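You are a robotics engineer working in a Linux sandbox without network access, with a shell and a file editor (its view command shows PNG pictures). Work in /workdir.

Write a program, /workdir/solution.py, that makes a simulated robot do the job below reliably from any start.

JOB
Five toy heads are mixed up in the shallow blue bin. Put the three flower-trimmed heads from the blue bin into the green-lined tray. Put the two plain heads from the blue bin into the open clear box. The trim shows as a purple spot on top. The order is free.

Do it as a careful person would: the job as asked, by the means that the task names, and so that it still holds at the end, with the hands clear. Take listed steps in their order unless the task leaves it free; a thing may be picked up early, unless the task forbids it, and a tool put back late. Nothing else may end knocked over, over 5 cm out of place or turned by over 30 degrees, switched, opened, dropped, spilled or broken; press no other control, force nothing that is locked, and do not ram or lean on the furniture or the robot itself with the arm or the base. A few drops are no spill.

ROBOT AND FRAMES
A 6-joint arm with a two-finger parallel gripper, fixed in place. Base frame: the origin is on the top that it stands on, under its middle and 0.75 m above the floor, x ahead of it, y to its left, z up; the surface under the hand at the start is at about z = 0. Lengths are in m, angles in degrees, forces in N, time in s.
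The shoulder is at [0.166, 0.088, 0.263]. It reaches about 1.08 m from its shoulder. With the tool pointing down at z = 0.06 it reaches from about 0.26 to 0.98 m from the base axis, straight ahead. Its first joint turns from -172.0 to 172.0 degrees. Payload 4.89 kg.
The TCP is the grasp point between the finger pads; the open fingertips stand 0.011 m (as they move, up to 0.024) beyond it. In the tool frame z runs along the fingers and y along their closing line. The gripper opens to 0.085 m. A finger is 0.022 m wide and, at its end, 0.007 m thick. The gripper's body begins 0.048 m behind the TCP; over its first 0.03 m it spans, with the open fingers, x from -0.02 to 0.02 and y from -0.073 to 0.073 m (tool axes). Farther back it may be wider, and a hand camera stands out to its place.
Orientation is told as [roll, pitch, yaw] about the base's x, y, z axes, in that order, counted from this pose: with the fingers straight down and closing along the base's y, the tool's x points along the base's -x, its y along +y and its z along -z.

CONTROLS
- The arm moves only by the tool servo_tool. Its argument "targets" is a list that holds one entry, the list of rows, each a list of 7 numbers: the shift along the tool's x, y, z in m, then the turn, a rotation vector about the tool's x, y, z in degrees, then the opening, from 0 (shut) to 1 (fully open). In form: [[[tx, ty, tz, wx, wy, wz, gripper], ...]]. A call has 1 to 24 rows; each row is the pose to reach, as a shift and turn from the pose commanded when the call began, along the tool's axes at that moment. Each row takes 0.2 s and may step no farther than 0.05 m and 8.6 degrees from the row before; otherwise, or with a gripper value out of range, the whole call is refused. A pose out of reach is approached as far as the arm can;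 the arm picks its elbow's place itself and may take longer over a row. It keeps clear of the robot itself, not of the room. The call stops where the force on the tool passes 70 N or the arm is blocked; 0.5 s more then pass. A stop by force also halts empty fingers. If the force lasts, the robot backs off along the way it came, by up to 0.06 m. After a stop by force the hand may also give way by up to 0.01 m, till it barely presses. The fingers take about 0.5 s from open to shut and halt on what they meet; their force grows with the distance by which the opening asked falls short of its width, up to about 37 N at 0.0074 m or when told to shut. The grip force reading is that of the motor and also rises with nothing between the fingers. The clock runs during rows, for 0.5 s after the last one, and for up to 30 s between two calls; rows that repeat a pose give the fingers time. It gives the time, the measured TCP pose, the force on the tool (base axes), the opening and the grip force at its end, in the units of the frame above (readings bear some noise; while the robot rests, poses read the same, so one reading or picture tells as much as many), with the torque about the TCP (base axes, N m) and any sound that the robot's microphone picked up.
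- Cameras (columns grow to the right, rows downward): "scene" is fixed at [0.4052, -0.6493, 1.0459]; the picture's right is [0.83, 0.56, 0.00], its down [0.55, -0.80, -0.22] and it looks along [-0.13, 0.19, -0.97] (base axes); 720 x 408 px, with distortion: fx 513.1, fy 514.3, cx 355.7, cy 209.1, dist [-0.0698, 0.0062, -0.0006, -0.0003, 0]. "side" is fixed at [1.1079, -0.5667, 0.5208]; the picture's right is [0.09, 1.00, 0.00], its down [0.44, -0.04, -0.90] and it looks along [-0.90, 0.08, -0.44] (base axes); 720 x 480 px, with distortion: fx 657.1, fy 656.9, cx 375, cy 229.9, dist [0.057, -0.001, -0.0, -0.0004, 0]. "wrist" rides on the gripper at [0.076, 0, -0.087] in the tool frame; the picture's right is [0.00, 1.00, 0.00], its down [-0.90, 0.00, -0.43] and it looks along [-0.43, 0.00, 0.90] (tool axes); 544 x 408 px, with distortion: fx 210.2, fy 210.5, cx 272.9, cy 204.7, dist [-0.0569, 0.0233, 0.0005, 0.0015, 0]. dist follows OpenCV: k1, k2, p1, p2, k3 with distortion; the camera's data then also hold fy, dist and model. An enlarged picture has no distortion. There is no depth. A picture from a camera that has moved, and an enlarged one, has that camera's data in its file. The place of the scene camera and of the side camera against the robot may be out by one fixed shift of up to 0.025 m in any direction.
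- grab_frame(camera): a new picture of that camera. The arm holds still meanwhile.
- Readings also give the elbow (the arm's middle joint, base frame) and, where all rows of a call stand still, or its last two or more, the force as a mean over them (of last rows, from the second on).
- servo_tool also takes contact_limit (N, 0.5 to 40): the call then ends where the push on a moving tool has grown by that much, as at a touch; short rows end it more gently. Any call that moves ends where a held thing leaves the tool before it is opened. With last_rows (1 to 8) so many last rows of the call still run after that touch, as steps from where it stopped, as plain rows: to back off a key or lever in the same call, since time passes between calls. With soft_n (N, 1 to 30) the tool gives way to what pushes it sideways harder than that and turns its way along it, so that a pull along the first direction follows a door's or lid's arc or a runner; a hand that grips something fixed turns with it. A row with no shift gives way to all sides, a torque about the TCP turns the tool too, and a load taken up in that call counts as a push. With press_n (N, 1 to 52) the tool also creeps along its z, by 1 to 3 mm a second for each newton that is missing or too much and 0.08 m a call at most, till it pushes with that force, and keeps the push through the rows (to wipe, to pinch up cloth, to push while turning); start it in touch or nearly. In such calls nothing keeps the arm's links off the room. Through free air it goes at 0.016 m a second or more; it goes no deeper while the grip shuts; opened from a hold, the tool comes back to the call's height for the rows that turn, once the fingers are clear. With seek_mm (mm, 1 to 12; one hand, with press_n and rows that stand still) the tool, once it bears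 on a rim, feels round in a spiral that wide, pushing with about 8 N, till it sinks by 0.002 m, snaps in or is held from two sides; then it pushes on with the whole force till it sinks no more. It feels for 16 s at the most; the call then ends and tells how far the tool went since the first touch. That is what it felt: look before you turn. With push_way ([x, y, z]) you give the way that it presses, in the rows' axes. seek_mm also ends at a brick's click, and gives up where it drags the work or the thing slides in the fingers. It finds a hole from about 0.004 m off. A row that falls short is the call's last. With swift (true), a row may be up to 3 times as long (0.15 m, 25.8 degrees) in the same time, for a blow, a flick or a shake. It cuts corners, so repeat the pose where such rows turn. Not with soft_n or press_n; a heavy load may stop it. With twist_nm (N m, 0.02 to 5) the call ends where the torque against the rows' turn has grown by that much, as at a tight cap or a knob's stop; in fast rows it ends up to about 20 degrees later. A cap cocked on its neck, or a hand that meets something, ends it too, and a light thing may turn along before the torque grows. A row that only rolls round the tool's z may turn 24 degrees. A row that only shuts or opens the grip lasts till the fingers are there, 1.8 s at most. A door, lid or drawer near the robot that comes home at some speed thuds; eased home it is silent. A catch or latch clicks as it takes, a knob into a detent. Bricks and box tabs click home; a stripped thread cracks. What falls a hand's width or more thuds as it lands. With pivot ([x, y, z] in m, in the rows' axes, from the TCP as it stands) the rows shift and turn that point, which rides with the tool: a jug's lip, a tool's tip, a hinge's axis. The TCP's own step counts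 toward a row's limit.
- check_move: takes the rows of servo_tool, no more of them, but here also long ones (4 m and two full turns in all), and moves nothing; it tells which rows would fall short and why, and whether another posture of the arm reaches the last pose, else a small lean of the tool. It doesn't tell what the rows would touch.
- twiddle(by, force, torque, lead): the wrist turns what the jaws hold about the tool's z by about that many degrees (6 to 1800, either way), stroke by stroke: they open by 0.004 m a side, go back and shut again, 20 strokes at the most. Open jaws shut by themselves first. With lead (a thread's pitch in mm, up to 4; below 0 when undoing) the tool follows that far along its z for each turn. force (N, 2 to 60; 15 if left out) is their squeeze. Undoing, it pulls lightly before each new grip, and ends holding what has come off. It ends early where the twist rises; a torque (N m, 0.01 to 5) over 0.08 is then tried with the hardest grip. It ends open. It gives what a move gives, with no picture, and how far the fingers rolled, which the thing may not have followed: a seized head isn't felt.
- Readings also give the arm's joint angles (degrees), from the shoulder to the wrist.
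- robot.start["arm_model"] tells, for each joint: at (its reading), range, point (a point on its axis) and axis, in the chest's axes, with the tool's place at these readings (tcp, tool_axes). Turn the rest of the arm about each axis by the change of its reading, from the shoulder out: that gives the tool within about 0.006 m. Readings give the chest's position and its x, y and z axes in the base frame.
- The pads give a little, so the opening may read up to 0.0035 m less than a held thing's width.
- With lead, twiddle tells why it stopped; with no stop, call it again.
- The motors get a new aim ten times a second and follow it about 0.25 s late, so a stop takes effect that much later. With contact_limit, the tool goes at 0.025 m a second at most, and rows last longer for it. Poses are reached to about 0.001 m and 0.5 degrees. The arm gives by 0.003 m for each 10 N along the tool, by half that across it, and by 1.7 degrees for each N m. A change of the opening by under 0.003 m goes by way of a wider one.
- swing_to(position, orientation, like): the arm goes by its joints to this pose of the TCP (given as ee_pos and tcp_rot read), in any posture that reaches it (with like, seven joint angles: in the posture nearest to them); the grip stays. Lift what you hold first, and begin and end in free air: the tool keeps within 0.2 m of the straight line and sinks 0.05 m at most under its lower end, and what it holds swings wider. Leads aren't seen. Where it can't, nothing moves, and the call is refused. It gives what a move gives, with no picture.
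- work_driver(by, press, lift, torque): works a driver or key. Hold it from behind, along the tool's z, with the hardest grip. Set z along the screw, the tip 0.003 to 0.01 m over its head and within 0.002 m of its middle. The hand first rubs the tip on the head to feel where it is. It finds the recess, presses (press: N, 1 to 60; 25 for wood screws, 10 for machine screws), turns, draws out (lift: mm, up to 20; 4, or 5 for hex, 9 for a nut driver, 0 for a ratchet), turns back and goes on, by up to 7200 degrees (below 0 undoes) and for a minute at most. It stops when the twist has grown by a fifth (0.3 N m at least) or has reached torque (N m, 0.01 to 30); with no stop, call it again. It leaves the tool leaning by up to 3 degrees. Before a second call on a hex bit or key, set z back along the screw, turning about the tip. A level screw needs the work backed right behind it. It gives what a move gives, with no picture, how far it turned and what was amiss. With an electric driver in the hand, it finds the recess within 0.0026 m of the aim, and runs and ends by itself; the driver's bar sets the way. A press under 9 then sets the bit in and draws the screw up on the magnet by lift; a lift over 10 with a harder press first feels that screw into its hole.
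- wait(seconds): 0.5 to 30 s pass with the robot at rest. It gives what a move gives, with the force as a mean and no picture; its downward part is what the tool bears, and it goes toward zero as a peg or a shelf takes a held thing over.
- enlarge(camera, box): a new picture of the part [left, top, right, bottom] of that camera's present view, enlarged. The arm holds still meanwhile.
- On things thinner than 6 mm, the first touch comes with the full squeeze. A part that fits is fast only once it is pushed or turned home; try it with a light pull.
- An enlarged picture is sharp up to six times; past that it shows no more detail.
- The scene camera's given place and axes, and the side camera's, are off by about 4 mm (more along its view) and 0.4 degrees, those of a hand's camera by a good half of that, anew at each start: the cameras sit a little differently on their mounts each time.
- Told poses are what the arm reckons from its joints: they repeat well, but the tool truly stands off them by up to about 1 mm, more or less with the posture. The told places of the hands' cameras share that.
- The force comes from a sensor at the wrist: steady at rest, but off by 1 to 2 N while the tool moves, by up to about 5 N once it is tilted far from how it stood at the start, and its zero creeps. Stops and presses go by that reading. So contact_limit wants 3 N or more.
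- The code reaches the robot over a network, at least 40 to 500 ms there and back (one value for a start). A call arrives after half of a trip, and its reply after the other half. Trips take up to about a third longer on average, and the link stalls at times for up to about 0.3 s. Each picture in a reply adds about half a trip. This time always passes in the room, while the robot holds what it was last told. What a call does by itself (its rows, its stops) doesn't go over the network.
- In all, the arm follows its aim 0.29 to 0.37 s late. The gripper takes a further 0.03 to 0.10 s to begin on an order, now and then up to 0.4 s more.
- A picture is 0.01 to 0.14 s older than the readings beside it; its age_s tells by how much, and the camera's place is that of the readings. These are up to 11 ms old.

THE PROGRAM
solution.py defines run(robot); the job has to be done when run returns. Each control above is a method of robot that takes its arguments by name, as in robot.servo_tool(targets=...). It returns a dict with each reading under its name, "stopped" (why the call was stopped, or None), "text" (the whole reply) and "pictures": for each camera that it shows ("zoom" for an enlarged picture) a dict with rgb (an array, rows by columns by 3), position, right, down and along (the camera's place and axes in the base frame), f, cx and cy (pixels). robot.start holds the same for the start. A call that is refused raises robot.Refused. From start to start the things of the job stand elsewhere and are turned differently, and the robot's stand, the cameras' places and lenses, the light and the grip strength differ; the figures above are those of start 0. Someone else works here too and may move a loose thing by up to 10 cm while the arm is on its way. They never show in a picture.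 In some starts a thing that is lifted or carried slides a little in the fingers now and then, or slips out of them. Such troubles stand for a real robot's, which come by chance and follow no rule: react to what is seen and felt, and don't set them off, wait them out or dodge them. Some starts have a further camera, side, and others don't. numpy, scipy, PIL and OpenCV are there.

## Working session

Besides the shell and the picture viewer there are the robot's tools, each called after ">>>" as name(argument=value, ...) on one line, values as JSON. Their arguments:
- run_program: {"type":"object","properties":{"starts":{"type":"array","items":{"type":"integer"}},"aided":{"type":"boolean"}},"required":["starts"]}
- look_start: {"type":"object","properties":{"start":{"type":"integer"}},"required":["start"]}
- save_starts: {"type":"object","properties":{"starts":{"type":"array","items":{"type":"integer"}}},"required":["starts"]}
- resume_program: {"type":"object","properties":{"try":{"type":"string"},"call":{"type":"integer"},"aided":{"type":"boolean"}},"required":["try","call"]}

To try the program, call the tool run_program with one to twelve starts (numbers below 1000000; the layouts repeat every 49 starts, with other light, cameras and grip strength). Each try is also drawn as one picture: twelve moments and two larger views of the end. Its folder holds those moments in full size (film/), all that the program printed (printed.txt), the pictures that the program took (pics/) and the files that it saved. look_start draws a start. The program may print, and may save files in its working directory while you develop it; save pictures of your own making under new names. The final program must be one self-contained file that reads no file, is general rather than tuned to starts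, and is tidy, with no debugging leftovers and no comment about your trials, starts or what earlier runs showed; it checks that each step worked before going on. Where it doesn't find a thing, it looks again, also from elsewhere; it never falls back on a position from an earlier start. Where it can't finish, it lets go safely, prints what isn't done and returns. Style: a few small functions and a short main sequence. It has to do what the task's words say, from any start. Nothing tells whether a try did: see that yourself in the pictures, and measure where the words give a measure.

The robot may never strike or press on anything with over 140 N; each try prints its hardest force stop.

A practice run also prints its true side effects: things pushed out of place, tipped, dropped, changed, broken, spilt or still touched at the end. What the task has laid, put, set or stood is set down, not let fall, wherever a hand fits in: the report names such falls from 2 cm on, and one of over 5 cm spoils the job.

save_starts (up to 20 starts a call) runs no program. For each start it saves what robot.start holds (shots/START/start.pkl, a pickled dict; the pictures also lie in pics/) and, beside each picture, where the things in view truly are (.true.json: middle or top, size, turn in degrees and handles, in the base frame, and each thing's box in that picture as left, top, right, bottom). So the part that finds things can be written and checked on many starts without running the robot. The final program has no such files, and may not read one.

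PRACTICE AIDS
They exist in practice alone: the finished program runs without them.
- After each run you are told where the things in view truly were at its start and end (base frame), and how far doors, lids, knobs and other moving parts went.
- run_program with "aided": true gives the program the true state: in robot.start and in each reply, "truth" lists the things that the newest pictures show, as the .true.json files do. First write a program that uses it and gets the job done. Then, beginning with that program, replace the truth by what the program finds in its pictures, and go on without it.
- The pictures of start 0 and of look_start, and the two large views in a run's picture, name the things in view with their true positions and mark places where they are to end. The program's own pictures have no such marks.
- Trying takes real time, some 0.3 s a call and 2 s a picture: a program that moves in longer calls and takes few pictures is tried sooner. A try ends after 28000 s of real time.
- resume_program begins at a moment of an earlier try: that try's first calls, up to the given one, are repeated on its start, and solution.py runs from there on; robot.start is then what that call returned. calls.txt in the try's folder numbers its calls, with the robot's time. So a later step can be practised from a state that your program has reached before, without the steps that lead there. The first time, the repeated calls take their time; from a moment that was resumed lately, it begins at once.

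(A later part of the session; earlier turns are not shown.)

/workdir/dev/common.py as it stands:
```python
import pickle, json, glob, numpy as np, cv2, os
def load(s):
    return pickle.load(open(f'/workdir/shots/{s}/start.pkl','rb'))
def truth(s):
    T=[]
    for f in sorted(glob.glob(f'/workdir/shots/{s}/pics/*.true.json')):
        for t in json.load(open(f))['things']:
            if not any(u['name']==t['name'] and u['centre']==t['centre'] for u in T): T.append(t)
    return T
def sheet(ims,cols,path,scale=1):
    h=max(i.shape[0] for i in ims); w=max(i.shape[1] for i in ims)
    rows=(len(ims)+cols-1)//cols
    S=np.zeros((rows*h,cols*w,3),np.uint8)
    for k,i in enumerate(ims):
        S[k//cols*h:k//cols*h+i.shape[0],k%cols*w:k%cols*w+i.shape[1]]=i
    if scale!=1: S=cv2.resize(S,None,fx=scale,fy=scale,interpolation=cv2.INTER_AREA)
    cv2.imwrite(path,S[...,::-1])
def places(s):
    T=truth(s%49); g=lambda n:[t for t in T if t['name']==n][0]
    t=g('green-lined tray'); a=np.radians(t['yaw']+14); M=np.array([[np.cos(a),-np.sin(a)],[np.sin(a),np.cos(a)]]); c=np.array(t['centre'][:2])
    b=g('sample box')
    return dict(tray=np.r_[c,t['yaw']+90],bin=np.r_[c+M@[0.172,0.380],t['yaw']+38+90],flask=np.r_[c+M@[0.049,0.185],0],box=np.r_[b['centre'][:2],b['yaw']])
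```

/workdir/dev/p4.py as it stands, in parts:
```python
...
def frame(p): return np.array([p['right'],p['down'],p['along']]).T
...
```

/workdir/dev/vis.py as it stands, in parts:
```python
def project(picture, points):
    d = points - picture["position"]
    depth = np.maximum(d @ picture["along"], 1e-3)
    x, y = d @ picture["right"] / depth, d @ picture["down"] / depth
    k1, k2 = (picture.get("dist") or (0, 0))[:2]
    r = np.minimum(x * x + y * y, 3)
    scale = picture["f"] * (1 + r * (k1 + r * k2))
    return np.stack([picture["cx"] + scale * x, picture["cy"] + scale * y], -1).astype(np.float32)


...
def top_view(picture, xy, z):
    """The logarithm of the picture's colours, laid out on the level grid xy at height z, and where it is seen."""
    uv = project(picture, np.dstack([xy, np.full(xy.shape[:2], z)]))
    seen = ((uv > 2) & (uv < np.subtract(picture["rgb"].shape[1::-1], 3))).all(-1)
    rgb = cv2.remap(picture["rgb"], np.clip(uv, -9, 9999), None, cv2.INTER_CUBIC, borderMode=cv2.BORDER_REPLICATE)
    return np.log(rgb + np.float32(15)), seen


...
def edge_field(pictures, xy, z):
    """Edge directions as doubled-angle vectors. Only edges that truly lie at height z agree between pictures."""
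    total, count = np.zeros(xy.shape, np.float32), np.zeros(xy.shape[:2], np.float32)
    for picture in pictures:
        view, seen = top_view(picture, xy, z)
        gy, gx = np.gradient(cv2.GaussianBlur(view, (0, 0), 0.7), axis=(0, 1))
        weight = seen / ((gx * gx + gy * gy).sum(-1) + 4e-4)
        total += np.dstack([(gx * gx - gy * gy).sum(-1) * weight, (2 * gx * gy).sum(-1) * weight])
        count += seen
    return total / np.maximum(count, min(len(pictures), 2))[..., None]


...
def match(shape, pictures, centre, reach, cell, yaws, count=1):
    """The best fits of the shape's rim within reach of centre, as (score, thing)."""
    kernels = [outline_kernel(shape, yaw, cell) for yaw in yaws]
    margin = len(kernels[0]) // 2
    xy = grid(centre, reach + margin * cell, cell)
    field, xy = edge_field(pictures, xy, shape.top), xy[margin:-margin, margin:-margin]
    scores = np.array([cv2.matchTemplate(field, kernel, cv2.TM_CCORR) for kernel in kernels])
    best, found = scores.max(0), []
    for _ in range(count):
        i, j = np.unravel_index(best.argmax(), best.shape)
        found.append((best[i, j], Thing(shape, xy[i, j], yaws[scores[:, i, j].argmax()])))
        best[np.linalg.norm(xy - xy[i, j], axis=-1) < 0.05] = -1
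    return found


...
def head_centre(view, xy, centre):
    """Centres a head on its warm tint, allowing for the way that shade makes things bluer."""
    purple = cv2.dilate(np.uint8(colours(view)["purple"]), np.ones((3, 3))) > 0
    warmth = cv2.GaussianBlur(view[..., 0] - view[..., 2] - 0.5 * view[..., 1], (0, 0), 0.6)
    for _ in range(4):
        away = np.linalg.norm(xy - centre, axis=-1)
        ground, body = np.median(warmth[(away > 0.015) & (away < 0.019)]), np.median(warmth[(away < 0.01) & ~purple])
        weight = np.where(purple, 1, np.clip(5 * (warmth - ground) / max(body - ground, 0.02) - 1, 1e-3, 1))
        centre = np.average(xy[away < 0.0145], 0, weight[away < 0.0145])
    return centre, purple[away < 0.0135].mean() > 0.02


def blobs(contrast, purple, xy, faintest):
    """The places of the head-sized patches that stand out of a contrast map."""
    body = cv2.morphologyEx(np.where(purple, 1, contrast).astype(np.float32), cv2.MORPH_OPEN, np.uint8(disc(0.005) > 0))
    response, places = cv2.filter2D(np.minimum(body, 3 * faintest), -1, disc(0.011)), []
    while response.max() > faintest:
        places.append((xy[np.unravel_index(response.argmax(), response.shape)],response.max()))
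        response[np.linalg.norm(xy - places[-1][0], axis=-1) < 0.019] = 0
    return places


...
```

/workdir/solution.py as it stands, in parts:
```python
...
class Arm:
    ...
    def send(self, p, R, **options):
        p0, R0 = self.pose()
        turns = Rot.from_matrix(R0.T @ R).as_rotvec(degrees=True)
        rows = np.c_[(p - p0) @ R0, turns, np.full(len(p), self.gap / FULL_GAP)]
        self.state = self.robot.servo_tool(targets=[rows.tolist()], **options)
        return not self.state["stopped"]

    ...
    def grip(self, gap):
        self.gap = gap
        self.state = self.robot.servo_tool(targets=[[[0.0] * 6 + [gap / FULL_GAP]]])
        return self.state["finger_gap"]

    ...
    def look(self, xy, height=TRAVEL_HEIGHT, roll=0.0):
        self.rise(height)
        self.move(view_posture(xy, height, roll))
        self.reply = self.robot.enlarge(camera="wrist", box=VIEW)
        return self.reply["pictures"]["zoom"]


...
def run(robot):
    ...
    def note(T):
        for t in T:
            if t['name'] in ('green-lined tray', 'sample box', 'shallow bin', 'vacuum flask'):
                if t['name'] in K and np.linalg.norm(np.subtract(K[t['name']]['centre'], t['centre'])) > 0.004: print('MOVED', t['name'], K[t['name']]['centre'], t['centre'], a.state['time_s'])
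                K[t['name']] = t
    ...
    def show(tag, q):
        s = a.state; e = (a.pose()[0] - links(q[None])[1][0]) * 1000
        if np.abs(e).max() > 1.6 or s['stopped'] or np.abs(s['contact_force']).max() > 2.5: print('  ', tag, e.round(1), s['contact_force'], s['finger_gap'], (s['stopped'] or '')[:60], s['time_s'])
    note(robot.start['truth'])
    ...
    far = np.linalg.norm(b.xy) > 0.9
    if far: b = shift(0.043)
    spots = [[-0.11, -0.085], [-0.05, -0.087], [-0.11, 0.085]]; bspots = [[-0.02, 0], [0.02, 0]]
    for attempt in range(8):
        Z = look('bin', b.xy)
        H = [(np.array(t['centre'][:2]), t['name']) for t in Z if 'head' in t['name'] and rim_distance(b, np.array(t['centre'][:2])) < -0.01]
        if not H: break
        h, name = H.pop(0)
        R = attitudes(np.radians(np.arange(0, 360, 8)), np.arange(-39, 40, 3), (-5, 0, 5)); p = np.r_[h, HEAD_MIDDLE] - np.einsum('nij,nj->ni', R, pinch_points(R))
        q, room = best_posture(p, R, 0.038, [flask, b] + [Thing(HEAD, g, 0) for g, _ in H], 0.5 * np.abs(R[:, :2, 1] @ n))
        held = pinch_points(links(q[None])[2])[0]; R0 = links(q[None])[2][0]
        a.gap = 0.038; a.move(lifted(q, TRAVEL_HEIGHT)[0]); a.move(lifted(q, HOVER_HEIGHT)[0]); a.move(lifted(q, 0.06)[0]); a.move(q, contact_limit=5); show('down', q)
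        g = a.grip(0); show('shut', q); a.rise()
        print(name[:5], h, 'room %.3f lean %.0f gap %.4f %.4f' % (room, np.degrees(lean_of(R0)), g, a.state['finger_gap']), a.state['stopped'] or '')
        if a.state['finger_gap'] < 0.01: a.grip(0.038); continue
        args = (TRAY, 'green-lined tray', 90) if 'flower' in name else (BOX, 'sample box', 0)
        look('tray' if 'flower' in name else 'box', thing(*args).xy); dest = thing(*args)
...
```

View /workdir/dev/d.png

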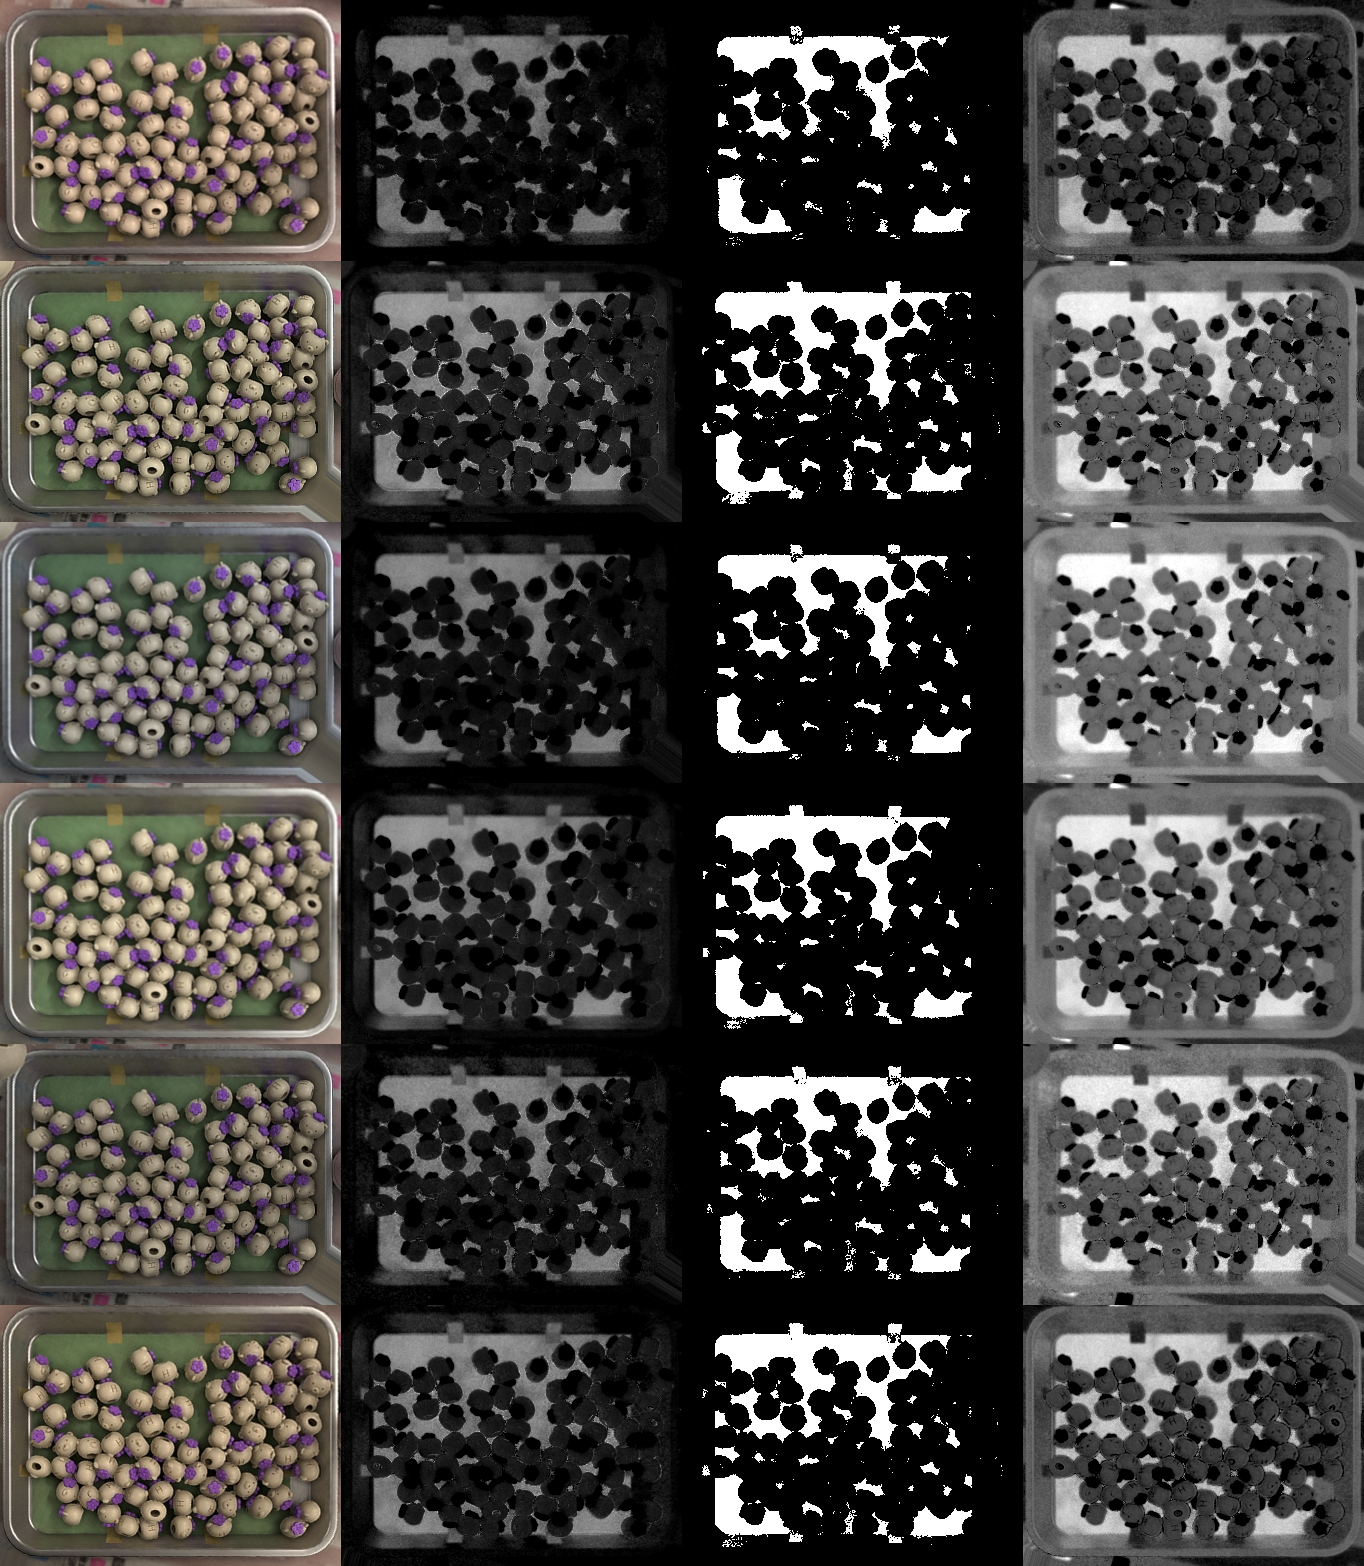

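```bash
mkdir -p /workdir/dev/src; cd /workdir/dev/src; cat > a_geometry.py <<'E'
"""Sorts the toy heads of the blue bin: trimmed ones into the green-lined tray, plain ones into the clear box."""
from collections import namedtuple

import cv2
import numpy as np
from scipy.spatial.transform import Rotation as Rot

# A shape is a rounded rectangle with walls; "edges" are the insets at which its rim shows lines, and
# "tints" are the least shares of its area that have a given colour.
Shape = namedtuple("Shape", "name half corner top wall edges tints", defaults=(1.0, (), ()))
Thing = namedtuple("Thing", "shape xy yaw")
Head = namedtuple("Head", "xy trimmed")

BIN = Shape("blue bin", (0.1525, 0.106), 0.018, 0.078, 0.018, (0.001, 0.0105), (("blue", 0.1),))
TRAY = Shape("green-lined tray", (0.159, 0.119), 0.03, 0.026, 0.018, (0.0, 0.005), (("green", 0.04), ("purple", 0.005)))
BOX = Shape("clear box", (0.081, 0.045), 0.027, 0.06, 0.009, (0.0005, 0.005))
FLASK = Shape("flask", (0.0275, 0.0275), 0.0275, 0.22, 1.0, (0.001, 0.003))
HEAD = Shape("head", (0.012, 0.012), 0.012, 0.024)
FENCE = Shape("whatever stands round the tray", (0.239, 0.199), 0.03, 0.12, 0.03)
MOUNT = Thing(Shape("robot's mount", (0.155, 0.185), 0.0, 0.11), np.array([0.018, -0.06]), 0.0)
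FLOOR, HEAD_MIDDLE = 0.004, 0.0135

DOWN = np.diag([-1.0, 1.0, -1.0])
SHOULDER = np.array([0.06, 0.0, 0.263])
UPPER_ARM, FOREARM, OFFSET, WRIST, HAND = 0.425, 0.392, 0.134, 0.1, 0.242
STRETCH, ROLL_LIMIT = 0.8135, np.radians(168)
FULL_GAP, PICK_GAP, RELEASE_GAP, TIP = 0.085, 0.038, 0.03, 0.0235
SURVEY_HEIGHT, TRAVEL_HEIGHT, HOVER_HEIGHT = 0.42, 0.3, 0.13
VIEW = [116, 0, 428, 234]
CELL, GOOD_FIT = 0.001, 0.42


class Setback(Exception):
    """A step did not work out."""


# ---------------------------------------------------------------- geometry

def turn(angle):
    c, s = np.cos(angle), np.sin(angle)
    return np.array([[c, -s], [s, c]])


def grid(centre, reach, cell=CELL):
    steps = np.arange(-round(reach / cell), round(reach / cell) + 1) * cell
    return np.stack(np.meshgrid(centre[0] + steps, centre[1] + steps), -1)


def apart(a, b):
    return np.linalg.norm(a - b, axis=-1)


def rim_distance(thing, xy):
    """How far level points lie outside the thing's outline; negative inside."""
    d = np.abs((xy - thing.xy) @ turn(thing.yaw)) - thing.shape.half + thing.shape.corner
    return np.linalg.norm(np.maximum(d, 0), axis=-1) + np.minimum(d.max(-1), 0) - thing.shape.corner


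def wall_distance(thing, points):
    """How far points in space are from the thing's walls, which slope inward."""
    side = rim_distance(thing, points[..., :2])
    up = points[..., 2] - thing.shape.top
    side = np.maximum(side, -side - thing.shape.wall * (0.6 - 0.4 * np.minimum(up, 0) / thing.shape.top))
    return np.hypot(np.maximum(side, 0), np.maximum(up, 0)) + np.minimum(np.maximum(side, up), 0)


# ---------------------------------------------------------------- planning

def posture(p, R):
    """A tool pose as the arm's swing, the reach and height of its wrist, and the hand's pitch, side lean and roll."""
    x, y, z = (p - HAND * R[..., 2] - SHOULDER).T
    ahead = np.sqrt(np.maximum(x * x + y * y - OFFSET ** 2, 1e-6))
    swing = np.arctan2(y, x) - np.arctan2(OFFSET, ahead)
    hand = Rot.from_rotvec(np.multiply.outer(-swing, [0, 0, 1])) * Rot.from_matrix(R @ DOWN)
    pitch, side, roll = hand.as_euler("YXZ").T
    return np.stack([swing, ahead - WRIST * np.cos(pitch), z + WRIST * np.sin(pitch), pitch, side, roll], -1)


def links(q):
    """The joints from the elbow on, the TCP and the tool's axes for an array of postures."""
    swing, reach, height, pitch = q[:, :4].T
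    arm = Rot.from_rotvec(np.outer(swing, [0, 0, 1]))
    span = np.hypot(reach, height)
    rise = np.arctan2(height, reach) + np.arccos(
        np.clip((UPPER_ARM ** 2 + span ** 2 - FOREARM ** 2) / (2 * UPPER_ARM * span), -1, 1))
    side = np.full(len(q), OFFSET)
    joints = [(UPPER_ARM * np.cos(rise), 0 * side, UPPER_ARM * np.sin(rise)), (reach, 0 * side, height),
              (reach, side, height), (reach + WRIST * np.cos(pitch), side, height - WRIST * np.sin(pitch))]
    joints = [SHOULDER + arm.apply(np.stack(joint, -1)) for joint in joints]
    R = (arm * Rot.from_euler("YXZ", q[:, 3:])).as_matrix() @ DOWN
    return joints, joints[-1] + HAND * R[..., 2], R


def hand_spheres(gap):
    """Fingers, camera and gripper body as spheres (x, y, z, radius) in the tool frame."""
    finger = [(0.007, 0.004, 0.019, 0.004), (0.005, 0.007, 0.003, 0.007), (0.008, 0.016, -0.022, 0.013),
              (0.008, 0.024, -0.045, 0.013), (0.008, 0.04, -0.07, 0.014)]
    spheres = [(a * x, b * (gap / 2 + y), z, r) for x, y, z, r in finger for a in (-1, 1) for b in (-1, 1)]
    spheres += [(0, 0, -0.075, 0.03), (0.08, 0, -0.097, 0.023), (-0.035, 0, -0.097, 0.026)]
    return np.array(spheres + [(0, 0, z, 0.041) for z in np.arange(-0.11, -0.28, -0.025)])


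def clearance(q, gap, things):
    """The least room between the things and the forearm, wrist and hand, for an array of postures."""
    (elbow, wrist, knee, centre), p, R = links(q)
    hand = hand_spheres(gap)
    centres, radii = [p[:, None] + hand[:, :3] @ R.transpose(0, 2, 1)], [hand[:, 3]]
    for a, b, start, end, count, radius in ((elbow, wrist, 0.0, 1.04, 14, 0.064), (wrist, knee, 0.3, 1.0, 4, 0.043),
                                            (knee, centre, -0.37, 1.0, 6, 0.046)):
        centres.append(a[:, None] + np.linspace(start, end, count)[:, None] * (b - a)[:, None])
        radii.append(np.full(count, radius))
    centres, radii = np.concatenate(centres, 1), np.concatenate(radii)
    return np.min([(wall_distance(thing, centres) - radii).min(1) for thing in things], 0)


def lifted(q, height):
    """The same postures with the TCP at least this high, drawn in as far as the arm's length needs."""
    q = np.array(q)
    q[..., 2] += np.maximum(height - links(np.atleast_2d(q))[1][:, 2], 0).reshape(q.shape[:-1])
    q[..., 1] = np.minimum(q[..., 1], np.sqrt(STRETCH ** 2 - q[..., 2] ** 2))
    return q


def attitudes(yaws, leans=0, sides=0):
    angles = np.stack(np.meshgrid(yaws, np.radians(leans), np.radians(sides)), -1).reshape(-1, 3)
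    return Rot.from_euler("ZYX", angles).as_matrix() @ DOWN


def pinch_points(R):
    """Where, in the tool frame, a head lying on a floor sits between the pads when the tips just miss that floor."""
    across = -0.009 * R[:, 2, 0]
    dip = (0.011 - np.abs(across)) * np.abs(R[:, 2, 0]) + 0.018 * np.abs(R[:, 2, 1])
    overlap = (HEAD_MIDDLE - FLOOR - 0.0015 - dip) / -R[:, 2, 2]
    return np.stack([across, 0 * across, TIP - overlap], -1)


def best_posture(p, R, gap, things, cost=0.0):
    """Of these tool poses, the one that is most upright and roomy on its way down, as (posture, room)."""
    q = posture(p, R)
    cost = cost + 6 * np.arccos(np.clip(-R[:, 2, 2], -1, 1)) + 5 * np.abs(R[:, 2, 1])
    reached = (np.hypot(q[:, 1], q[:, 2]) < STRETCH) & (np.abs(q[:, 5]) < ROLL_LIMIT)
    if not reached.any():
        return None, -1.0
    q, cost = q[reached], cost[reached]
    hover = lifted(q, HOVER_HEIGHT)
    path = [*np.linspace(q, hover, 4), *np.linspace(hover, lifted(q, TRAVEL_HEIGHT), 3)[1:]]
    room = np.min([clearance(step, gap, things) for step in path], 0)
    best = np.argmin(cost + (np.maximum(0.013 - room, 0) / 0.004) ** 2)
    return q[best], room[best]


def view_posture(xy, height, roll):
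    """The most upright posture at this height in which the wrist camera looks at xy."""
    bearing = np.arctan2(*(xy - SHOULDER[:2])[::-1])
    R = Rot.from_euler("ZYZ", [(bearing, -lean, roll) for lean in np.radians(np.arange(0, 61, 3))]).as_matrix() @ DOWN
    sight, eye = R @ [-0.1, 0, 1], R @ [0.076, 0, -0.087]
    q = posture(np.r_[xy, 0] - eye + sight * ((height + eye[:, 2]) / sight[:, 2])[:, None], R)
    return lifted(q[np.argmax(np.hypot(q[:, 1], q[:, 2]) < STRETCH - 0.005)], height)


def survey_points(centre, reach):
    """Places to look at, in arcs round the robot, that cover the table within reach of centre."""
    points = []
    for k, radius in enumerate(np.arange(0.33, 1.0, 0.2)):
        bearings = np.arange(-2.0, 2.0, 0.24 / radius)[::1 if k % 2 else -1]
        points += [SHOULDER[:2] + turn(bearing) @ [radius, 0] for bearing in bearings]
    return [xy for xy in points if apart(xy, centre) < reach]


E
cat > b_vision.py <<'E'
# ---------------------------------------------------------------- seeing

def top_view(picture, xy, z):
    """The logarithm of the picture's colours, laid out on the level grid xy at height z, and where it is seen."""
    rays = np.dstack([xy, np.full(xy.shape[:2], z)]) - picture["position"]
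    depth = np.maximum(rays @ picture["along"], 1e-3)
    x, y = rays @ picture["right"] / depth, rays @ picture["down"] / depth
    k1, k2 = picture.get("dist", (0, 0))[:2]
    r = np.minimum(x * x + y * y, 3)
    scale = picture["f"] * (1 + r * (k1 + r * k2))
    uv = np.dstack([picture["cx"] + scale * x, picture["cy"] + scale * y]).astype(np.float32)
    seen = ((uv > 2) & (uv < np.subtract(picture["rgb"].shape[1::-1], 3))).all(-1)
    rgb = cv2.remap(picture["rgb"], np.clip(uv, -9, 9999), None, cv2.INTER_CUBIC, borderMode=cv2.BORDER_REPLICATE)
    return np.log(rgb + np.float32(15)), seen


def colours(view):
    red, green, blue = view.transpose(2, 0, 1)
    return {"blue": (blue - red > 0.7) & (green > red), "purple": (red - green > 0.15) & (blue - green > 0.3),
            "green": (green - (red + blue) / 2 > 0.14) & (green > blue + 0.15)}


def edge_field(pictures, xy, z):
    """Edge directions as doubled-angle vectors. Only edges that truly lie at height z agree between pictures."""
    total, count = np.zeros(xy.shape, np.float32), np.zeros(xy.shape[:2], np.float32)
    for picture in pictures:
        view, seen = top_view(picture, xy, z)
        gy, gx = np.gradient(cv2.GaussianBlur(view, (0, 0), 0.7), axis=(0, 1))
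        weight = seen / ((gx * gx + gy * gy).sum(-1) + 4e-4)
        total += np.dstack([(gx * gx - gy * gy).sum(-1) * weight, (2 * gx * gy).sum(-1) * weight])
        count += seen
    return total / np.maximum(count, min(len(pictures), 2))[..., None]


def rim_kernel(shape, yaw, cell):
    depth = -rim_distance(Thing(shape, 0, yaw), grid((0, 0), np.hypot(*shape.half) + 0.002, cell))
    weight = sum(np.maximum(1 - np.abs(depth - inset) / cell, 0) for inset in shape.edges)
    normal = 2 * np.arctan2(*np.gradient(depth))
    return (np.dstack([np.cos(normal), np.sin(normal)]) * weight[..., None] / weight.sum()).astype(np.float32)


def match_rim(shape, pictures, centre, reach, cell, yaws, count=1):
    """The best fits of the shape's rim within reach of centre, as (score, thing)."""
    kernels = [rim_kernel(shape, yaw, cell) for yaw in yaws]
    margin = len(kernels[0]) // 2
    xy = grid(centre, reach + margin * cell, cell)
    field, xy = edge_field(pictures, xy, shape.top), xy[margin:-margin, margin:-margin]
    scores = np.array([cv2.matchTemplate(field, kernel, cv2.TM_CCORR) for kernel in kernels])
    best, found = scores.max(0), []
    for _ in range(count):
        i, j = np.unravel_index(best.argmax(), best.shape)
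        found.append((best[i, j], Thing(shape, xy[i, j], yaws[scores[:, i, j].argmax()])))
        best[apart(xy, xy[i, j]) < 0.05] = -1
    return found


def has_tints(thing, pictures):
    xy = grid(thing.xy, max(thing.shape.half), 0.002)
    inside = rim_distance(thing, xy) < 0
    views = [top_view(picture, xy, thing.shape.top / 2) for picture in pictures]
    return all(any((colours(view)[name] & seen)[inside].mean() > share for view, seen in views)
               for name, share in thing.shape.tints)


def refine(thing, pictures):
    """The close fit of a thing whose place is nearly known, as (score, thing)."""
    yaws = thing.yaw + np.radians(np.arange(-2, 2.1, 0.5))
    score, thing = match_rim(thing.shape, pictures, thing.xy, 0.008, CELL, yaws)[0]
    return score * has_tints(thing, pictures), thing


def candidates(shape, pictures, centre, reach, count):
    """The likeliest places of a shape within reach of centre, best first."""
    yaws = np.radians(np.arange(0, 180 if shape.half[0] > shape.half[1] else 1, 3))
    fits = match_rim(shape, pictures, centre, reach, 0.002, yaws, count)
    return [thing for _, thing in fits if has_tints(thing, pictures)]


def disc(radius):
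    inside = np.linalg.norm(grid((0, 0), radius), axis=-1) <= radius
    return (inside / inside.sum()).astype(np.float32)


def flowers(view):
    return cv2.dilate(np.uint8(colours(view)["purple"]), np.ones((3, 3))) > 0


def blobs(contrast, xy, faintest):
    """The places of the head-sized patches that stand out of a contrast map."""
    body = cv2.morphologyEx(contrast.astype(np.float32), cv2.MORPH_OPEN, np.uint8(disc(0.005) > 0))
    response, places = cv2.filter2D(np.minimum(body, 3 * faintest), -1, disc(0.011)), []
    while response.max() > faintest:
        places.append(xy[np.unravel_index(response.argmax(), response.shape)])
        response[apart(xy, places[-1]) < 0.019] = 0
    return places


def centred_head(view, xy, centre):
    """Centres a head on its warm tint, allowing for the way that shade makes things bluer."""
    purple = flowers(view)
    warmth = cv2.GaussianBlur(view[..., 0] - view[..., 2] - 0.5 * view[..., 1], (0, 0), 0.6)
    for _ in range(4):
        away = apart(xy, centre)
        ground, body = np.median(warmth[(away > 0.015) & (away < 0.019)]), np.median(warmth[(away < 0.01) & ~purple])
        weight = np.where(purple, 1, np.clip(5 * (warmth - ground) / max(body - ground, 0.02) - 1, 1e-3, 1))
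        centre = np.average(xy[away < 0.0145], 0, weight[away < 0.0145])
    return Head(centre, bool(purple[away < 0.0135].mean() > 0.02))


def heads_in_bin(picture, bin_):
    xy = grid(bin_.xy, 0.18)
    view, seen = top_view(picture, xy, HEAD_MIDDLE)
    floor = seen & (rim_distance(bin_, xy) < -0.012) & ~colours(view)["blue"]
    warmth = cv2.GaussianBlur(view[..., 0] - view[..., 2], (0, 0), 0.8)
    warmth = np.clip(warmth - np.median(warmth[floor]), 0, 0.5) * floor
    liner = cv2.medianBlur(np.uint8(warmth * 500), 45) / 500
    contrast = np.where(flowers(view) & floor, 1, np.maximum(warmth - liner, 0))
    return [centred_head(view, xy, place) for place in blobs(contrast, xy, 0.06)]


def tray_spots(picture, tray):
    """Where in the tray a head and the fingers come down on the barest lining, as (xy, yaw, cost)."""
    xy, patch = grid(tray.xy, 0.2, 0.002), grid((0, 0), 0.03, 0.002)
    view, seen = top_view(picture, xy, 0.008)
    taken = np.float32(~(colours(view)["green"] & seen & (rim_distance(tray, xy) < -0.016)))
    spots = []
    for yaw in tray.yaw + np.radians(np.arange(0, 360, 15)):
        across, along = np.abs(patch @ turn(yaw)).transpose(2, 0, 1)
        footprint = 1.0 * (np.hypot(across, along) < 0.014) + ((across < 0.012) & (along < 0.024))
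        crowding = cv2.filter2D(taken, -1, footprint / footprint.sum()).ravel()
        spots += [(xy.reshape(-1, 2)[k], yaw, 30 * crowding[k]) for k in np.argsort(crowding)[:18:3]]
    return spots


def box_spots(box):
    """Spots off the box's middle, so that two heads fit, with the fingers closing along its length."""
    return [(box.xy + turn(box.yaw) @ [along, across], box.yaw + quarter, 0.0)
            for along in (-0.02, 0.02) for across in (-0.01, 0.01) for quarter in (-np.pi / 2, np.pi / 2)]


E
cat > c_arm.py <<'E'
# ---------------------------------------------------------------- moving

class Arm:
    def __init__(self, robot):
        self.robot, self.state, self.gap = robot, robot.start, FULL_GAP
        self.camera_shift = np.zeros(2)

    def pose(self):
        R = Rot.from_euler("xyz", self.state["tcp_rot"], degrees=True).as_matrix() @ DOWN
        return np.array(self.state["ee_pos"]), R

    def holds(self):
        return self.gap == 0 and self.state["finger_gap"] > 0.008

    def send(self, rows, **options):
        held = self.holds()
        self.state = self.robot.servo_tool(targets=[[[*row, self.gap / FULL_GAP] for row in rows]], **options)
        if held and self.gap == 0 and not self.holds():
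            raise Setback("the head slipped out")
        if self.state["stopped"] and not options:
            raise Setback(self.state["stopped"])
        return not self.state["stopped"]

    def grip(self, gap):
        self.gap = gap
        self.send([[0.0] * 6])
        return self.state["finger_gap"]

    def move(self, goal, **options):
        """Eases over to a posture; with a contact limit, tells whether it got there without a touch."""
        p0, R0 = self.pose()
        start = posture(p0, R0)
        _, p, R = links(np.linspace(start, goal, 21))
        turns = np.degrees(Rot.from_matrix(R[:-1].transpose(0, 2, 1) @ R[1:]).magnitude())
        count = int(30 * max(apart(p[1:], p[:-1]).max() / 0.04, turns.max() / 7.5)) + 2
        if count > 24:
            return self.move((start + goal) / 2, **options) and self.move(goal, **options)
        t = np.linspace(0, 1, count + 1)[1:, None]
        _, p, R = links(start + (goal - start) * t * t * (3 - 2 * t))
        return self.send(np.c_[(p - p0) @ R0, Rot.from_matrix(R0.T @ R).as_rotvec(degrees=True)].tolist(), **options)

    def rise(self, height=TRAVEL_HEIGHT):
        for level in (HOVER_HEIGHT, height):
            if self.pose()[0][2] < level - 0.01:
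                self.move(lifted(posture(*self.pose()), level))

    def hover(self, goal):
        self.rise()
        self.move(lifted(goal, TRAVEL_HEIGHT))
        self.move(lifted(goal, HOVER_HEIGHT))

    def lower(self, goal, slack):
        """Feels its way down to a posture and makes sure that it ends within slack of it."""
        self.move(goal, contact_limit=4.5)
        if apart(self.pose()[0], links(goal[None])[1][0]) > slack:
            raise Setback("something was in the way")

    def picture(self, box=VIEW):
        picture = self.robot.enlarge(camera="wrist", box=box)["pictures"]["zoom"]
        return dict(picture, position=picture["position"] + self.camera_shift @ [picture["right"], picture["down"]])

    def look(self, xy, height=TRAVEL_HEIGHT, roll=0.0):
        self.rise(height)
        self.move(view_posture(xy, height, roll))
        return self.picture()

    def look_twice(self, xy, height=TRAVEL_HEIGHT):
        """Two pictures of a place, with the hand half a turn apart."""
        rolls = (-1.7, np.pi - 1.7)[::1 if posture(*self.pose())[5] < 0 else -1]
        return [self.look(xy, height, roll) for roll in rolls]

    def calibrate(self, bin_):
        """Takes out the wrist camera's sideways error, which shifts the heads oppositely in opposite views."""
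        pictures = self.look_twice(bin_.xy)
        first, second = (heads_in_bin(picture, bin_) for picture in pictures)
        steps = [a.xy - b.xy for a in first for b in second if apart(a.xy, b.xy) < 0.015]
        if len(steps) > 2:
            axes = [np.c_[picture["right"], picture["down"]][:2] for picture in pictures]
            self.camera_shift -= np.linalg.solve(axes[0] - axes[1], np.median(steps, 0))


E
cat > d_job.py <<'E'
# ---------------------------------------------------------------- the job

def inspect(arm, guess, reach):
    """The thing as a close look from two sides shows it within reach of the guess, or None."""
    pictures = arm.look_twice(guess.xy, max(TRAVEL_HEIGHT, guess.shape.top + 0.15))
    for thing in candidates(guess.shape, pictures, guess.xy, reach, 1):
        score, thing = refine(thing, pictures)
        if score > GOOD_FIT:
            return thing
    return None


def search(arm, shape, pictures, centre, reach):
    """Finds a shape in the pictures or, failing that, in new ones taken from higher up and turned."""
    for _ in range(2):
        for guess in candidates(shape, pictures, centre, reach, 6):
            thing = inspect(arm, guess, 0.04)
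            if thing:
                return thing
        pictures = [arm.look(xy, SURVEY_HEIGHT + 0.06, 1.2) for xy in survey_points(centre, reach)]
    raise Setback(f"the {shape.name} was not found")


class Job:
    def __init__(self, robot):
        self.arm, self.things, self.survey = Arm(robot), {}, []
        self.owed = {TRAY: 3, BOX: 2}
        self.drawn = np.zeros(2)
        self.in_box = []

    def find_things(self):
        scene = self.arm.robot.start["pictures"]["scene"]
        bin_ = self.things[BIN] = search(self.arm, BIN, [scene], np.array([0.55, 0.0]), 0.7)
        self.arm.calibrate(bin_)
        self.survey = [(xy, self.arm.look(xy, SURVEY_HEIGHT)) for xy in survey_points(bin_.xy, 0.47)]
        for shape in (FLASK, TRAY, BOX):
            self.things[shape] = search(self.arm, shape, [picture for _, picture in self.survey], bin_.xy, 0.5)

    def obstacles(self, heads=()):
        return [MOUNT, *self.things.values(), *(Thing(HEAD, head.xy, 0.0) for head in heads)]

    def relocate(self, shape):
        """Looks at a thing again, follows it if it has been moved, and returns the picture."""
        for _ in range(3):
            picture = self.arm.look(self.things[shape].xy)
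            score, thing = refine(self.things[shape], [picture])
            if score > GOOD_FIT:
                self.things[shape] = thing
                return picture
            self.things[shape] = inspect(self.arm, self.things[shape], 0.13) or self.things[shape]
        raise Setback(f"the {shape.name} is no longer seen")

    def shift_bin(self, step):
        """Pinches the bin's near wall and slides the bin along the table."""
        arm, bin_ = self.arm, self.things[BIN]
        R = attitudes([bin_.yaw, bin_.yaw + np.pi])
        p = np.tile(np.r_[bin_.xy + near_side(bin_) * 0.1, BIN.top + 0.002], (2, 1))
        goal, room = best_posture(p, R, 0.04, [thing for thing in self.obstacles() if thing is not bin_])
        if room < 0:
            raise Setback("the bin's wall is out of reach")
        arm.grip(0.04)
        arm.hover(goal)
        arm.lower(goal, 0.005)
        arm.grip(0.008)
        p, R = arm.pose()
        arm.move(posture(p + np.r_[step, 0], R), contact_limit=15)
        step = (arm.pose()[0] - p)[:2]
        self.drawn, self.things[BIN] = self.drawn + step, bin_._replace(xy=bin_.xy + step)
        arm.grip(0.04)

    def draw_bin(self):
        """Draws the bin a little nearer, as far as its neighbours allow."""
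        bin_ = self.things[BIN]
        xy = grid(bin_.xy, 0.25, 0.003)
        taken = xy[np.min([rim_distance(self.things[shape], xy) for shape in (FLASK, TRAY, BOX)], 0) < 0.006]
        steps = [near_side(bin_) * length for length in np.arange(0.043, 0.01, -0.005)]
        steps = [step for step in steps if (rim_distance(bin_, taken - step) > 0).all()]
        if not steps:
            raise Setback("the heads are out of reach")
        self.shift_bin(steps[0])

    def plan_grasp(self, head, others):
        R = attitudes(np.radians(np.arange(0, 360, 8)), np.arange(-39, 40, 3), (-5, 0, 5))
        p = np.r_[head.xy, HEAD_MIDDLE] - np.einsum("nij,nj->ni", R, pinch_points(R))
        near = [other for other in others if 0 < apart(other.xy, head.xy) < 0.08]
        return best_posture(p, R, PICK_GAP, self.obstacles(near), 0.5 * np.abs(R[:, :2, 1] @ near_side(self.things[BIN])))

    def pick(self, trimmed):
        """Takes up a head of this kind and returns where it sits in the tool frame."""
        heads = heads_in_bin(self.relocate(BIN), self.things[BIN])
        plans = [self.plan_grasp(head, heads) for head in heads if head.trimmed == trimmed]
        if not plans:
            raise Setback("no such head is seen")
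        goal, room = max(plans, key=lambda plan: plan[1])
        if room < 0.004 and not self.drawn.any():
            self.draw_bin()
            return self.pick(trimmed)
        if room < -0.002:
            raise Setback("the heads are out of reach")
        self.arm.grip(PICK_GAP)
        self.arm.hover(goal)
        self.arm.lower(goal, 0.006)
        if not 0.016 < self.arm.grip(0) < 0.03:
            self.arm.grip(PICK_GAP)
            raise Setback("the grasp missed")
        self.held = pinch_points(links(goal[None])[2])[0]

    def put(self, shape):
        picture = self.relocate(shape)
        holder = self.things[shape]
        if shape is TRAY:
            spots, things = tray_spots(picture, holder), self.obstacles() + [holder._replace(shape=FENCE)]
        else:
            spots, things = box_spots(holder), self.obstacles(self.in_box)
        R = np.array([attitudes(yaw, np.arange(-20, 21, 5), (-7, 0, 7)) for _, yaw, _ in spots])
        p = np.array([np.r_[xy, HEAD_MIDDLE] for xy, _, _ in spots])[:, None] - R @ self.held
        cost = np.repeat([cost for _, _, cost in spots], R.shape[1])
        goal, room = best_posture(p.reshape(-1, 3), R.reshape(-1, 3, 3), RELEASE_GAP, things, cost)
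        if room < -0.01:
            raise Setback(f"the {shape.name} is out of reach")
        self.arm.hover(goal)
        self.arm.picture([116, 70, 428, 304])
        self.arm.lower(goal, 0.015)
        self.arm.grip(RELEASE_GAP)
        self.owed[shape] -= 1
        if shape is BOX:
            p, R = self.arm.pose()
            self.in_box.append(Head((p + R @ self.held)[:2], False))
        self.relocate(shape)

    def step(self):
        shape = TRAY if self.owed[TRAY] else BOX
        if not self.arm.holds():
            self.pick(shape is TRAY)
        self.put(shape)


def near_side(bin_):
    """The direction from the bin's middle to the long wall that is nearer to the robot."""
    normal = turn(bin_.yaw)[:, 1]
    return -normal * np.sign(normal @ bin_.xy)


def run(robot):
    job = Job(robot)
    job.find_things()
    setbacks = 0
    while any(job.owed.values()) and setbacks < 4:
        try:
            job.step()
        except Setback as setback:
            setbacks += 1
            print("Setback:", setback)
    if setbacks > 3:
        for xy, _ in job.survey:
            job.arm.look(xy, SURVEY_HEIGHT)
    if job.drawn.any():
        job.relocate(BIN)
        job.shift_bin(-job.drawn)
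    job.arm.rise()
    print("owed", list(job.owed.values()))
E
cat > z_wrap.py <<'E'


# ---- development wrapper
import pickle as _pickle, sys as _sys, time as _time, traceback as _tb
_run, _LOG, _K = run, [], {}
def _stack():
    f, out = _sys._getframe(2), []
    while f:
        if f.f_globals is globals() and not f.f_code.co_name.startswith(('_', '<')) and f.f_code.co_name != 'run':
            v = f.f_locals.get('shape') or getattr(f.f_locals.get('guess'), 'shape', None)
            out.append(f.f_code.co_name + (':' + v.name.split()[-1] if isinstance(v, Shape) else ''))
        f = f.f_back
    return '/'.join(out[::-1])
class _Spy:
    def __init__(self, robot): self.r, self.start, self.Refused, self.t = robot, robot.start, robot.Refused, 0
    def __getattr__(self, name):
        def _call(**k):
            r = getattr(self.r, name)(**k); self.t = r.get('time_s', self.t); tag = _stack()
            if name == 'servo_tool':
                _LOG.append(('move', tag, {x: r[x] for x in ('ee_pos', 'tcp_rot', 'finger_gap', 'contact_force', 'stopped', 'time_s')}, r['text'] if r['stopped'] else ''))
                if r['stopped'] and 'put:tray/lower' not in tag: print('  stop', tag, r['ee_pos'], r['finger_gap'], r['stopped'][:70], self.t)
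            else:
                pic = dict(next(iter(r['pictures'].values()))); _LOG.append(('pic', tag, pic, r.get('truth'), self.t))
                for t in r.get('truth') or []:
                    if t['name'] in ('green-lined tray', 'sample box', 'shallow bin', 'vacuum flask'):
                        o = _K.get(t['name'])
                        if o and np.linalg.norm(np.subtract(o, t['centre'])) > 0.004 and not (t['name'] == 'shallow bin' and _JOB[0].drawn.any()): print('  MOVED', t['name'], o, t['centre'], tag, self.t)
                        _K[t['name']] = t['centre']
            return r
        return _call
_JOB = []
_init = Job.__init__
def _job_init(self, robot): _JOB.append(self); _init(self, robot)
Job.__init__ = _job_init
_refine, _best = refine, best_posture
def refine(thing, pictures):
    s, t = _refine(thing, pictures); _LOG.append(('fit', thing.shape.name, float(s), t.xy, t.yaw, len(pictures)))
    if s < GOOD_FIT + 0.05: print('  fit', thing.shape.name, '%.2f' % s, t.xy.round(3), len(pictures))
    return s, t
def best_posture(*a, **k):
    q, room = _best(*a, **k); _LOG.append(('plan', q, room)); return q, room
def run(robot):
    spy = _Spy(robot); t0 = _time.process_time()
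    try: _run(spy)
    except Exception: print(_tb.format_exc()[-900:])
    print('t %.0f cpu %.0f pics %d drawn %d' % (spy.t, _time.process_time() - t0, sum(l[0] == 'pic' for l in _LOG), sum('shift_bin/lower' in l[1] for l in _LOG if l[0] == 'move')))
    _pickle.dump(_LOG, open('log.pkl', 'wb'))
E
cat > ../build.sh <<'E'
#!/bin/sh
cd /workdir/dev/src
cat a_geometry.py b_vision.py c_arm.py d_job.py > ../sol.py
if [ "$1" = final ]; then cp ../sol.py /workdir/solution.py; else cat ../sol.py z_wrap.py $1 > /workdir/solution.py; fi
E
chmod +x ../build.sh; ../build.sh; cd ..; cat > q1.py <<'E'
import time,sys,pickle
from sol import *
from common import *
from s2 import things
for s in (50,53,57,61,73,94):
    L=pickle.load(open(f'/workdir/runs/009_start{s}/log.pkl','rb')); T,H=things(s)
    P=[p for t,p,_ in L if t=='survey']; print(s,len(P),list(P[0].keys()),P[0].get('dist','none'))
    for name,sh in(('tray',TRAY),('box',BOX),('flask',FLASK)):
        t=time.time(); F=candidates(sh,P,T['bin'].xy,0.5,6); t=time.time()-t
        print('  ',name,[(round(float(refine(b,P)[0]),2),round(float(np.linalg.norm(b.xy-T[name].xy)),3)) for b in F],'%.1fs'%t)
for s in range(0,49,4):
    S=load(s); T,H=things(s); t=time.time(); F=candidates(BIN,[S['pictures']['scene']],np.array([0.55,0]),0.7,6)
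    print(s,[round(float(np.linalg.norm(b.xy-T['bin'].xy)),3) for b in F],'%.1fs'%(time.time()-t),S['ee_pos'],T['bin'].xy.round(2))
E
python3 q1.py
```

```text
50 8 ['position', 'right', 'down', 'along', 'f', 'cx', 'cy', 'age_s', 'rgb'] none
   tray [(0.63, 0.006), (0.38, 0.046)] 1.9s
   box [(0.51, 0.002), (0.34, 0.243), (0.35, 0.564), (0.3, 0.412), (0.29, 0.339), (0.29, 0.191)] 2.0s
   flask [(0.7, 0.001), (0.38, 0.126), (0.3, 0.102), (0.31, 0.208), (0.29, 0.173), (0.3, 0.219)] 0.3s
53 13 ['position', 'right', 'down', 'along', 'f', 'cx', 'cy', 'age_s', 'rgb'] none
   tray [(0.62, 0.004), (0.31, 0.05)] 2.1s
   box [(0.61, 0.001), (0.4, 0.302), (0.34, 0.33), (0.34, 0.478), (0.31, 0.248), (0.31, 0.54)] 2.2s
   flask [(0.65, 0.001), (0.3, 0.249), (0.22, 0.341), (0.29, 0.256), (0.26, 0.584), (0.31, 0.11)] 0.5s
57 13 ['position', 'right', 'down', 'along', 'f', 'cx', 'cy', 'age_s', 'rgb'] none
   tray [(0.68, 0.002), (0.32, 0.05), (0.36, 0.069)] 2.0s
   box [(0.67, 0.001), (0.36, 0.321), (0.32, 0.356), (0.37, 0.792), (0.32, 0.505), (0.36, 0.337)] 2.1s
   flask [(0.69, 0.001), (0.36, 0.251), (0.3, 0.583), (0.28, 0.263), (0.28, 0.613), (0.27, 0.159)] 0.5s
61 8 ['position', 'right', 'down', 'along', 'f', 'cx', 'cy', 'age_s', 'rgb'] none
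   tray [(0.66, 0.002)] 1.7s
   box [(0.62, 0.001), (0.39, 0.578), (0.34, 0.221), (0.37, 0.525), (0.3, 0.396), (0.28, 0.185)] 1.9s
   flask [(0.76, 0.001), (0.38, 0.124), (0.33, 0.099), (0.27, 0.207), (0.3, 0.214), (0.31, 0.175)] 0.3s
73 15 ['position', 'right', 'down', 'along', 'f', 'cx', 'cy', 'age_s', 'rgb'] none
   tray [(0.6, 0.006), (0.29, 0.294)] 2.1s
   box [(0.37, 0.452), (0.51, 0.005), (0.35, 0.416), (0.3, 0.5), (0.3, 0.368), (0.28, 0.408)] 2.3s
   flask [(0.48, 0.003), (0.3, 0.249), (0.33, 0.341), (0.28, 0.597), (0.28, 0.143), (0.33, 0.561)] 0.5s
94 8 ['position', 'right', 'down', 'along', 'f', 'cx', 'cy', 'age_s', 'rgb'] none
   tray [(0.57, 0.006)] 1.7s
   box [(0.55, 0.004), (0.4, 0.679), (0.37, 0.622), (0.37, 0.76), (0.29, 0.487), (0.32, 0.472)] 2.0s
   flask [(0.6, 0.003), (0.28, 0.241), (0.32, 0.215), (0.22, 0.177), (0.24, 0.091), (0.27, 0.282)] 0.3s
0 [0.023, 0.064, 0.071] 1.8s [0.4821, -0.2979, 0.3703] [ 0.48 -0.35]
4 [0.013, 0.051] 1.8s [0.2412, -0.5542, 0.2945] [ 0.53 -0.35]
8 [0.017, 0.033] 1.9s [0.1425, -0.5644, 0.3098] [ 0.53 -0.35]
12 [0.021, 0.054] 1.8s [0.3518, -0.2776, 0.2921] [ 0.98 -0.27]
16 [0.026, 0.062, 0.05] 2.0s [0.4673, -0.0809, 0.2791] [ 0.98 -0.27]
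20 [0.025, 0.043] 1.8s [0.579, 0.1392, 0.2785] [ 0.98 -0.27]
24 [0.03, 0.081, 0.022, 0.059] 2.3s [0.2787, -0.5064, 0.3445] [ 0.48 -0.35]
28 [0.019, 0.041] 2.0s [0.6307, -0.0693, 0.3031] [ 0.98 -0.27]
32 [0.024, 0.077] 1.9s [0.5491, 0.1973, 0.3738] [ 0.98 -0.27]
36 [0.03, 0.065] 2.4s [0.4477, -0.2964, 0.376] [ 0.48 -0.35]
40 [0.022] 2.2s [0.5965, -0.0093, 0.3733] [ 0.53 -0.3 ]
44 [0.024, 0.061, 0.05] 2.0s [0.4681, -0.2443, 0.3312] [ 0.53 -0.35]
48 [0.018] 1.9s [0.4702, 0.0738, 0.3792] [ 0.98 -0.27]
```

```bash
cd /workdir/dev/src; python3 - <<'E'
s=open('b_vision.py').read()
s=s.replace("""    best, found = scores.max(0), []
""","""    best, found = np.where(apart(xy, centre) <= reach, scores.max(0), -1), []
""")
s=s.replace('''    """The likeliest places of a shape within reach of centre, best first."""''','''    """The likeliest places of a shape within reach of centre, best first, as (score, thing)."""''')
s=s.replace("""    fits = match_rim(shape, pictures, centre, reach, 0.002, yaws, count)
    return [thing for _, thing in fits if has_tints(thing, pictures)]
""","""    fits = [refine(thing, pictures) for _, thing in match_rim(shape, pictures, centre, reach, 0.002, yaws, count)]
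    return sorted(fits, key=lambda fit: -fit[0])
""")
open('b_vision.py','w').write(s)
s=open('d_job.py').read()
s=s.replace("""    for thing in candidates(guess.shape, pictures, guess.xy, reach, 1):
        score, thing = refine(thing, pictures)
        if score > GOOD_FIT:
            return thing
    return None
""","""    score, thing = candidates(guess.shape, pictures, guess.xy, reach, 2)[0]
    return thing if score > GOOD_FIT else None
""")
s=s.replace("""        for guess in candidates(shape, pictures, centre, reach, 6):
            thing = inspect(arm, guess, 0.04)
""","""        for score, guess in candidates(shape, pictures, centre, reach, 6):
            thing = score > GOOD_FIT / 2 and inspect(arm, guess, 0.05)
""")
open('d_job.py','w').write(s)
s=open('z_wrap.py').read()
s=s.replace("""    s, t = _refine(thing, pictures); _LOG.append(('fit', thing.shape.name, float(s), t.xy, t.yaw, len(pictures)))
    if s < GOOD_FIT + 0.05: print(""","""    s, t = _refine(thing, pictures); _LOG.append(('fit', thing.shape.name, float(s), t.xy, t.yaw, len(pictures), _sys._getframe(1).f_code.co_name))
    if s < GOOD_FIT + 0.05 and _LOG[-1][-1] == 'relocate': print(""")
open('z_wrap.py','w').write(s)
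E
../build.sh
```

```text
(no output)
```

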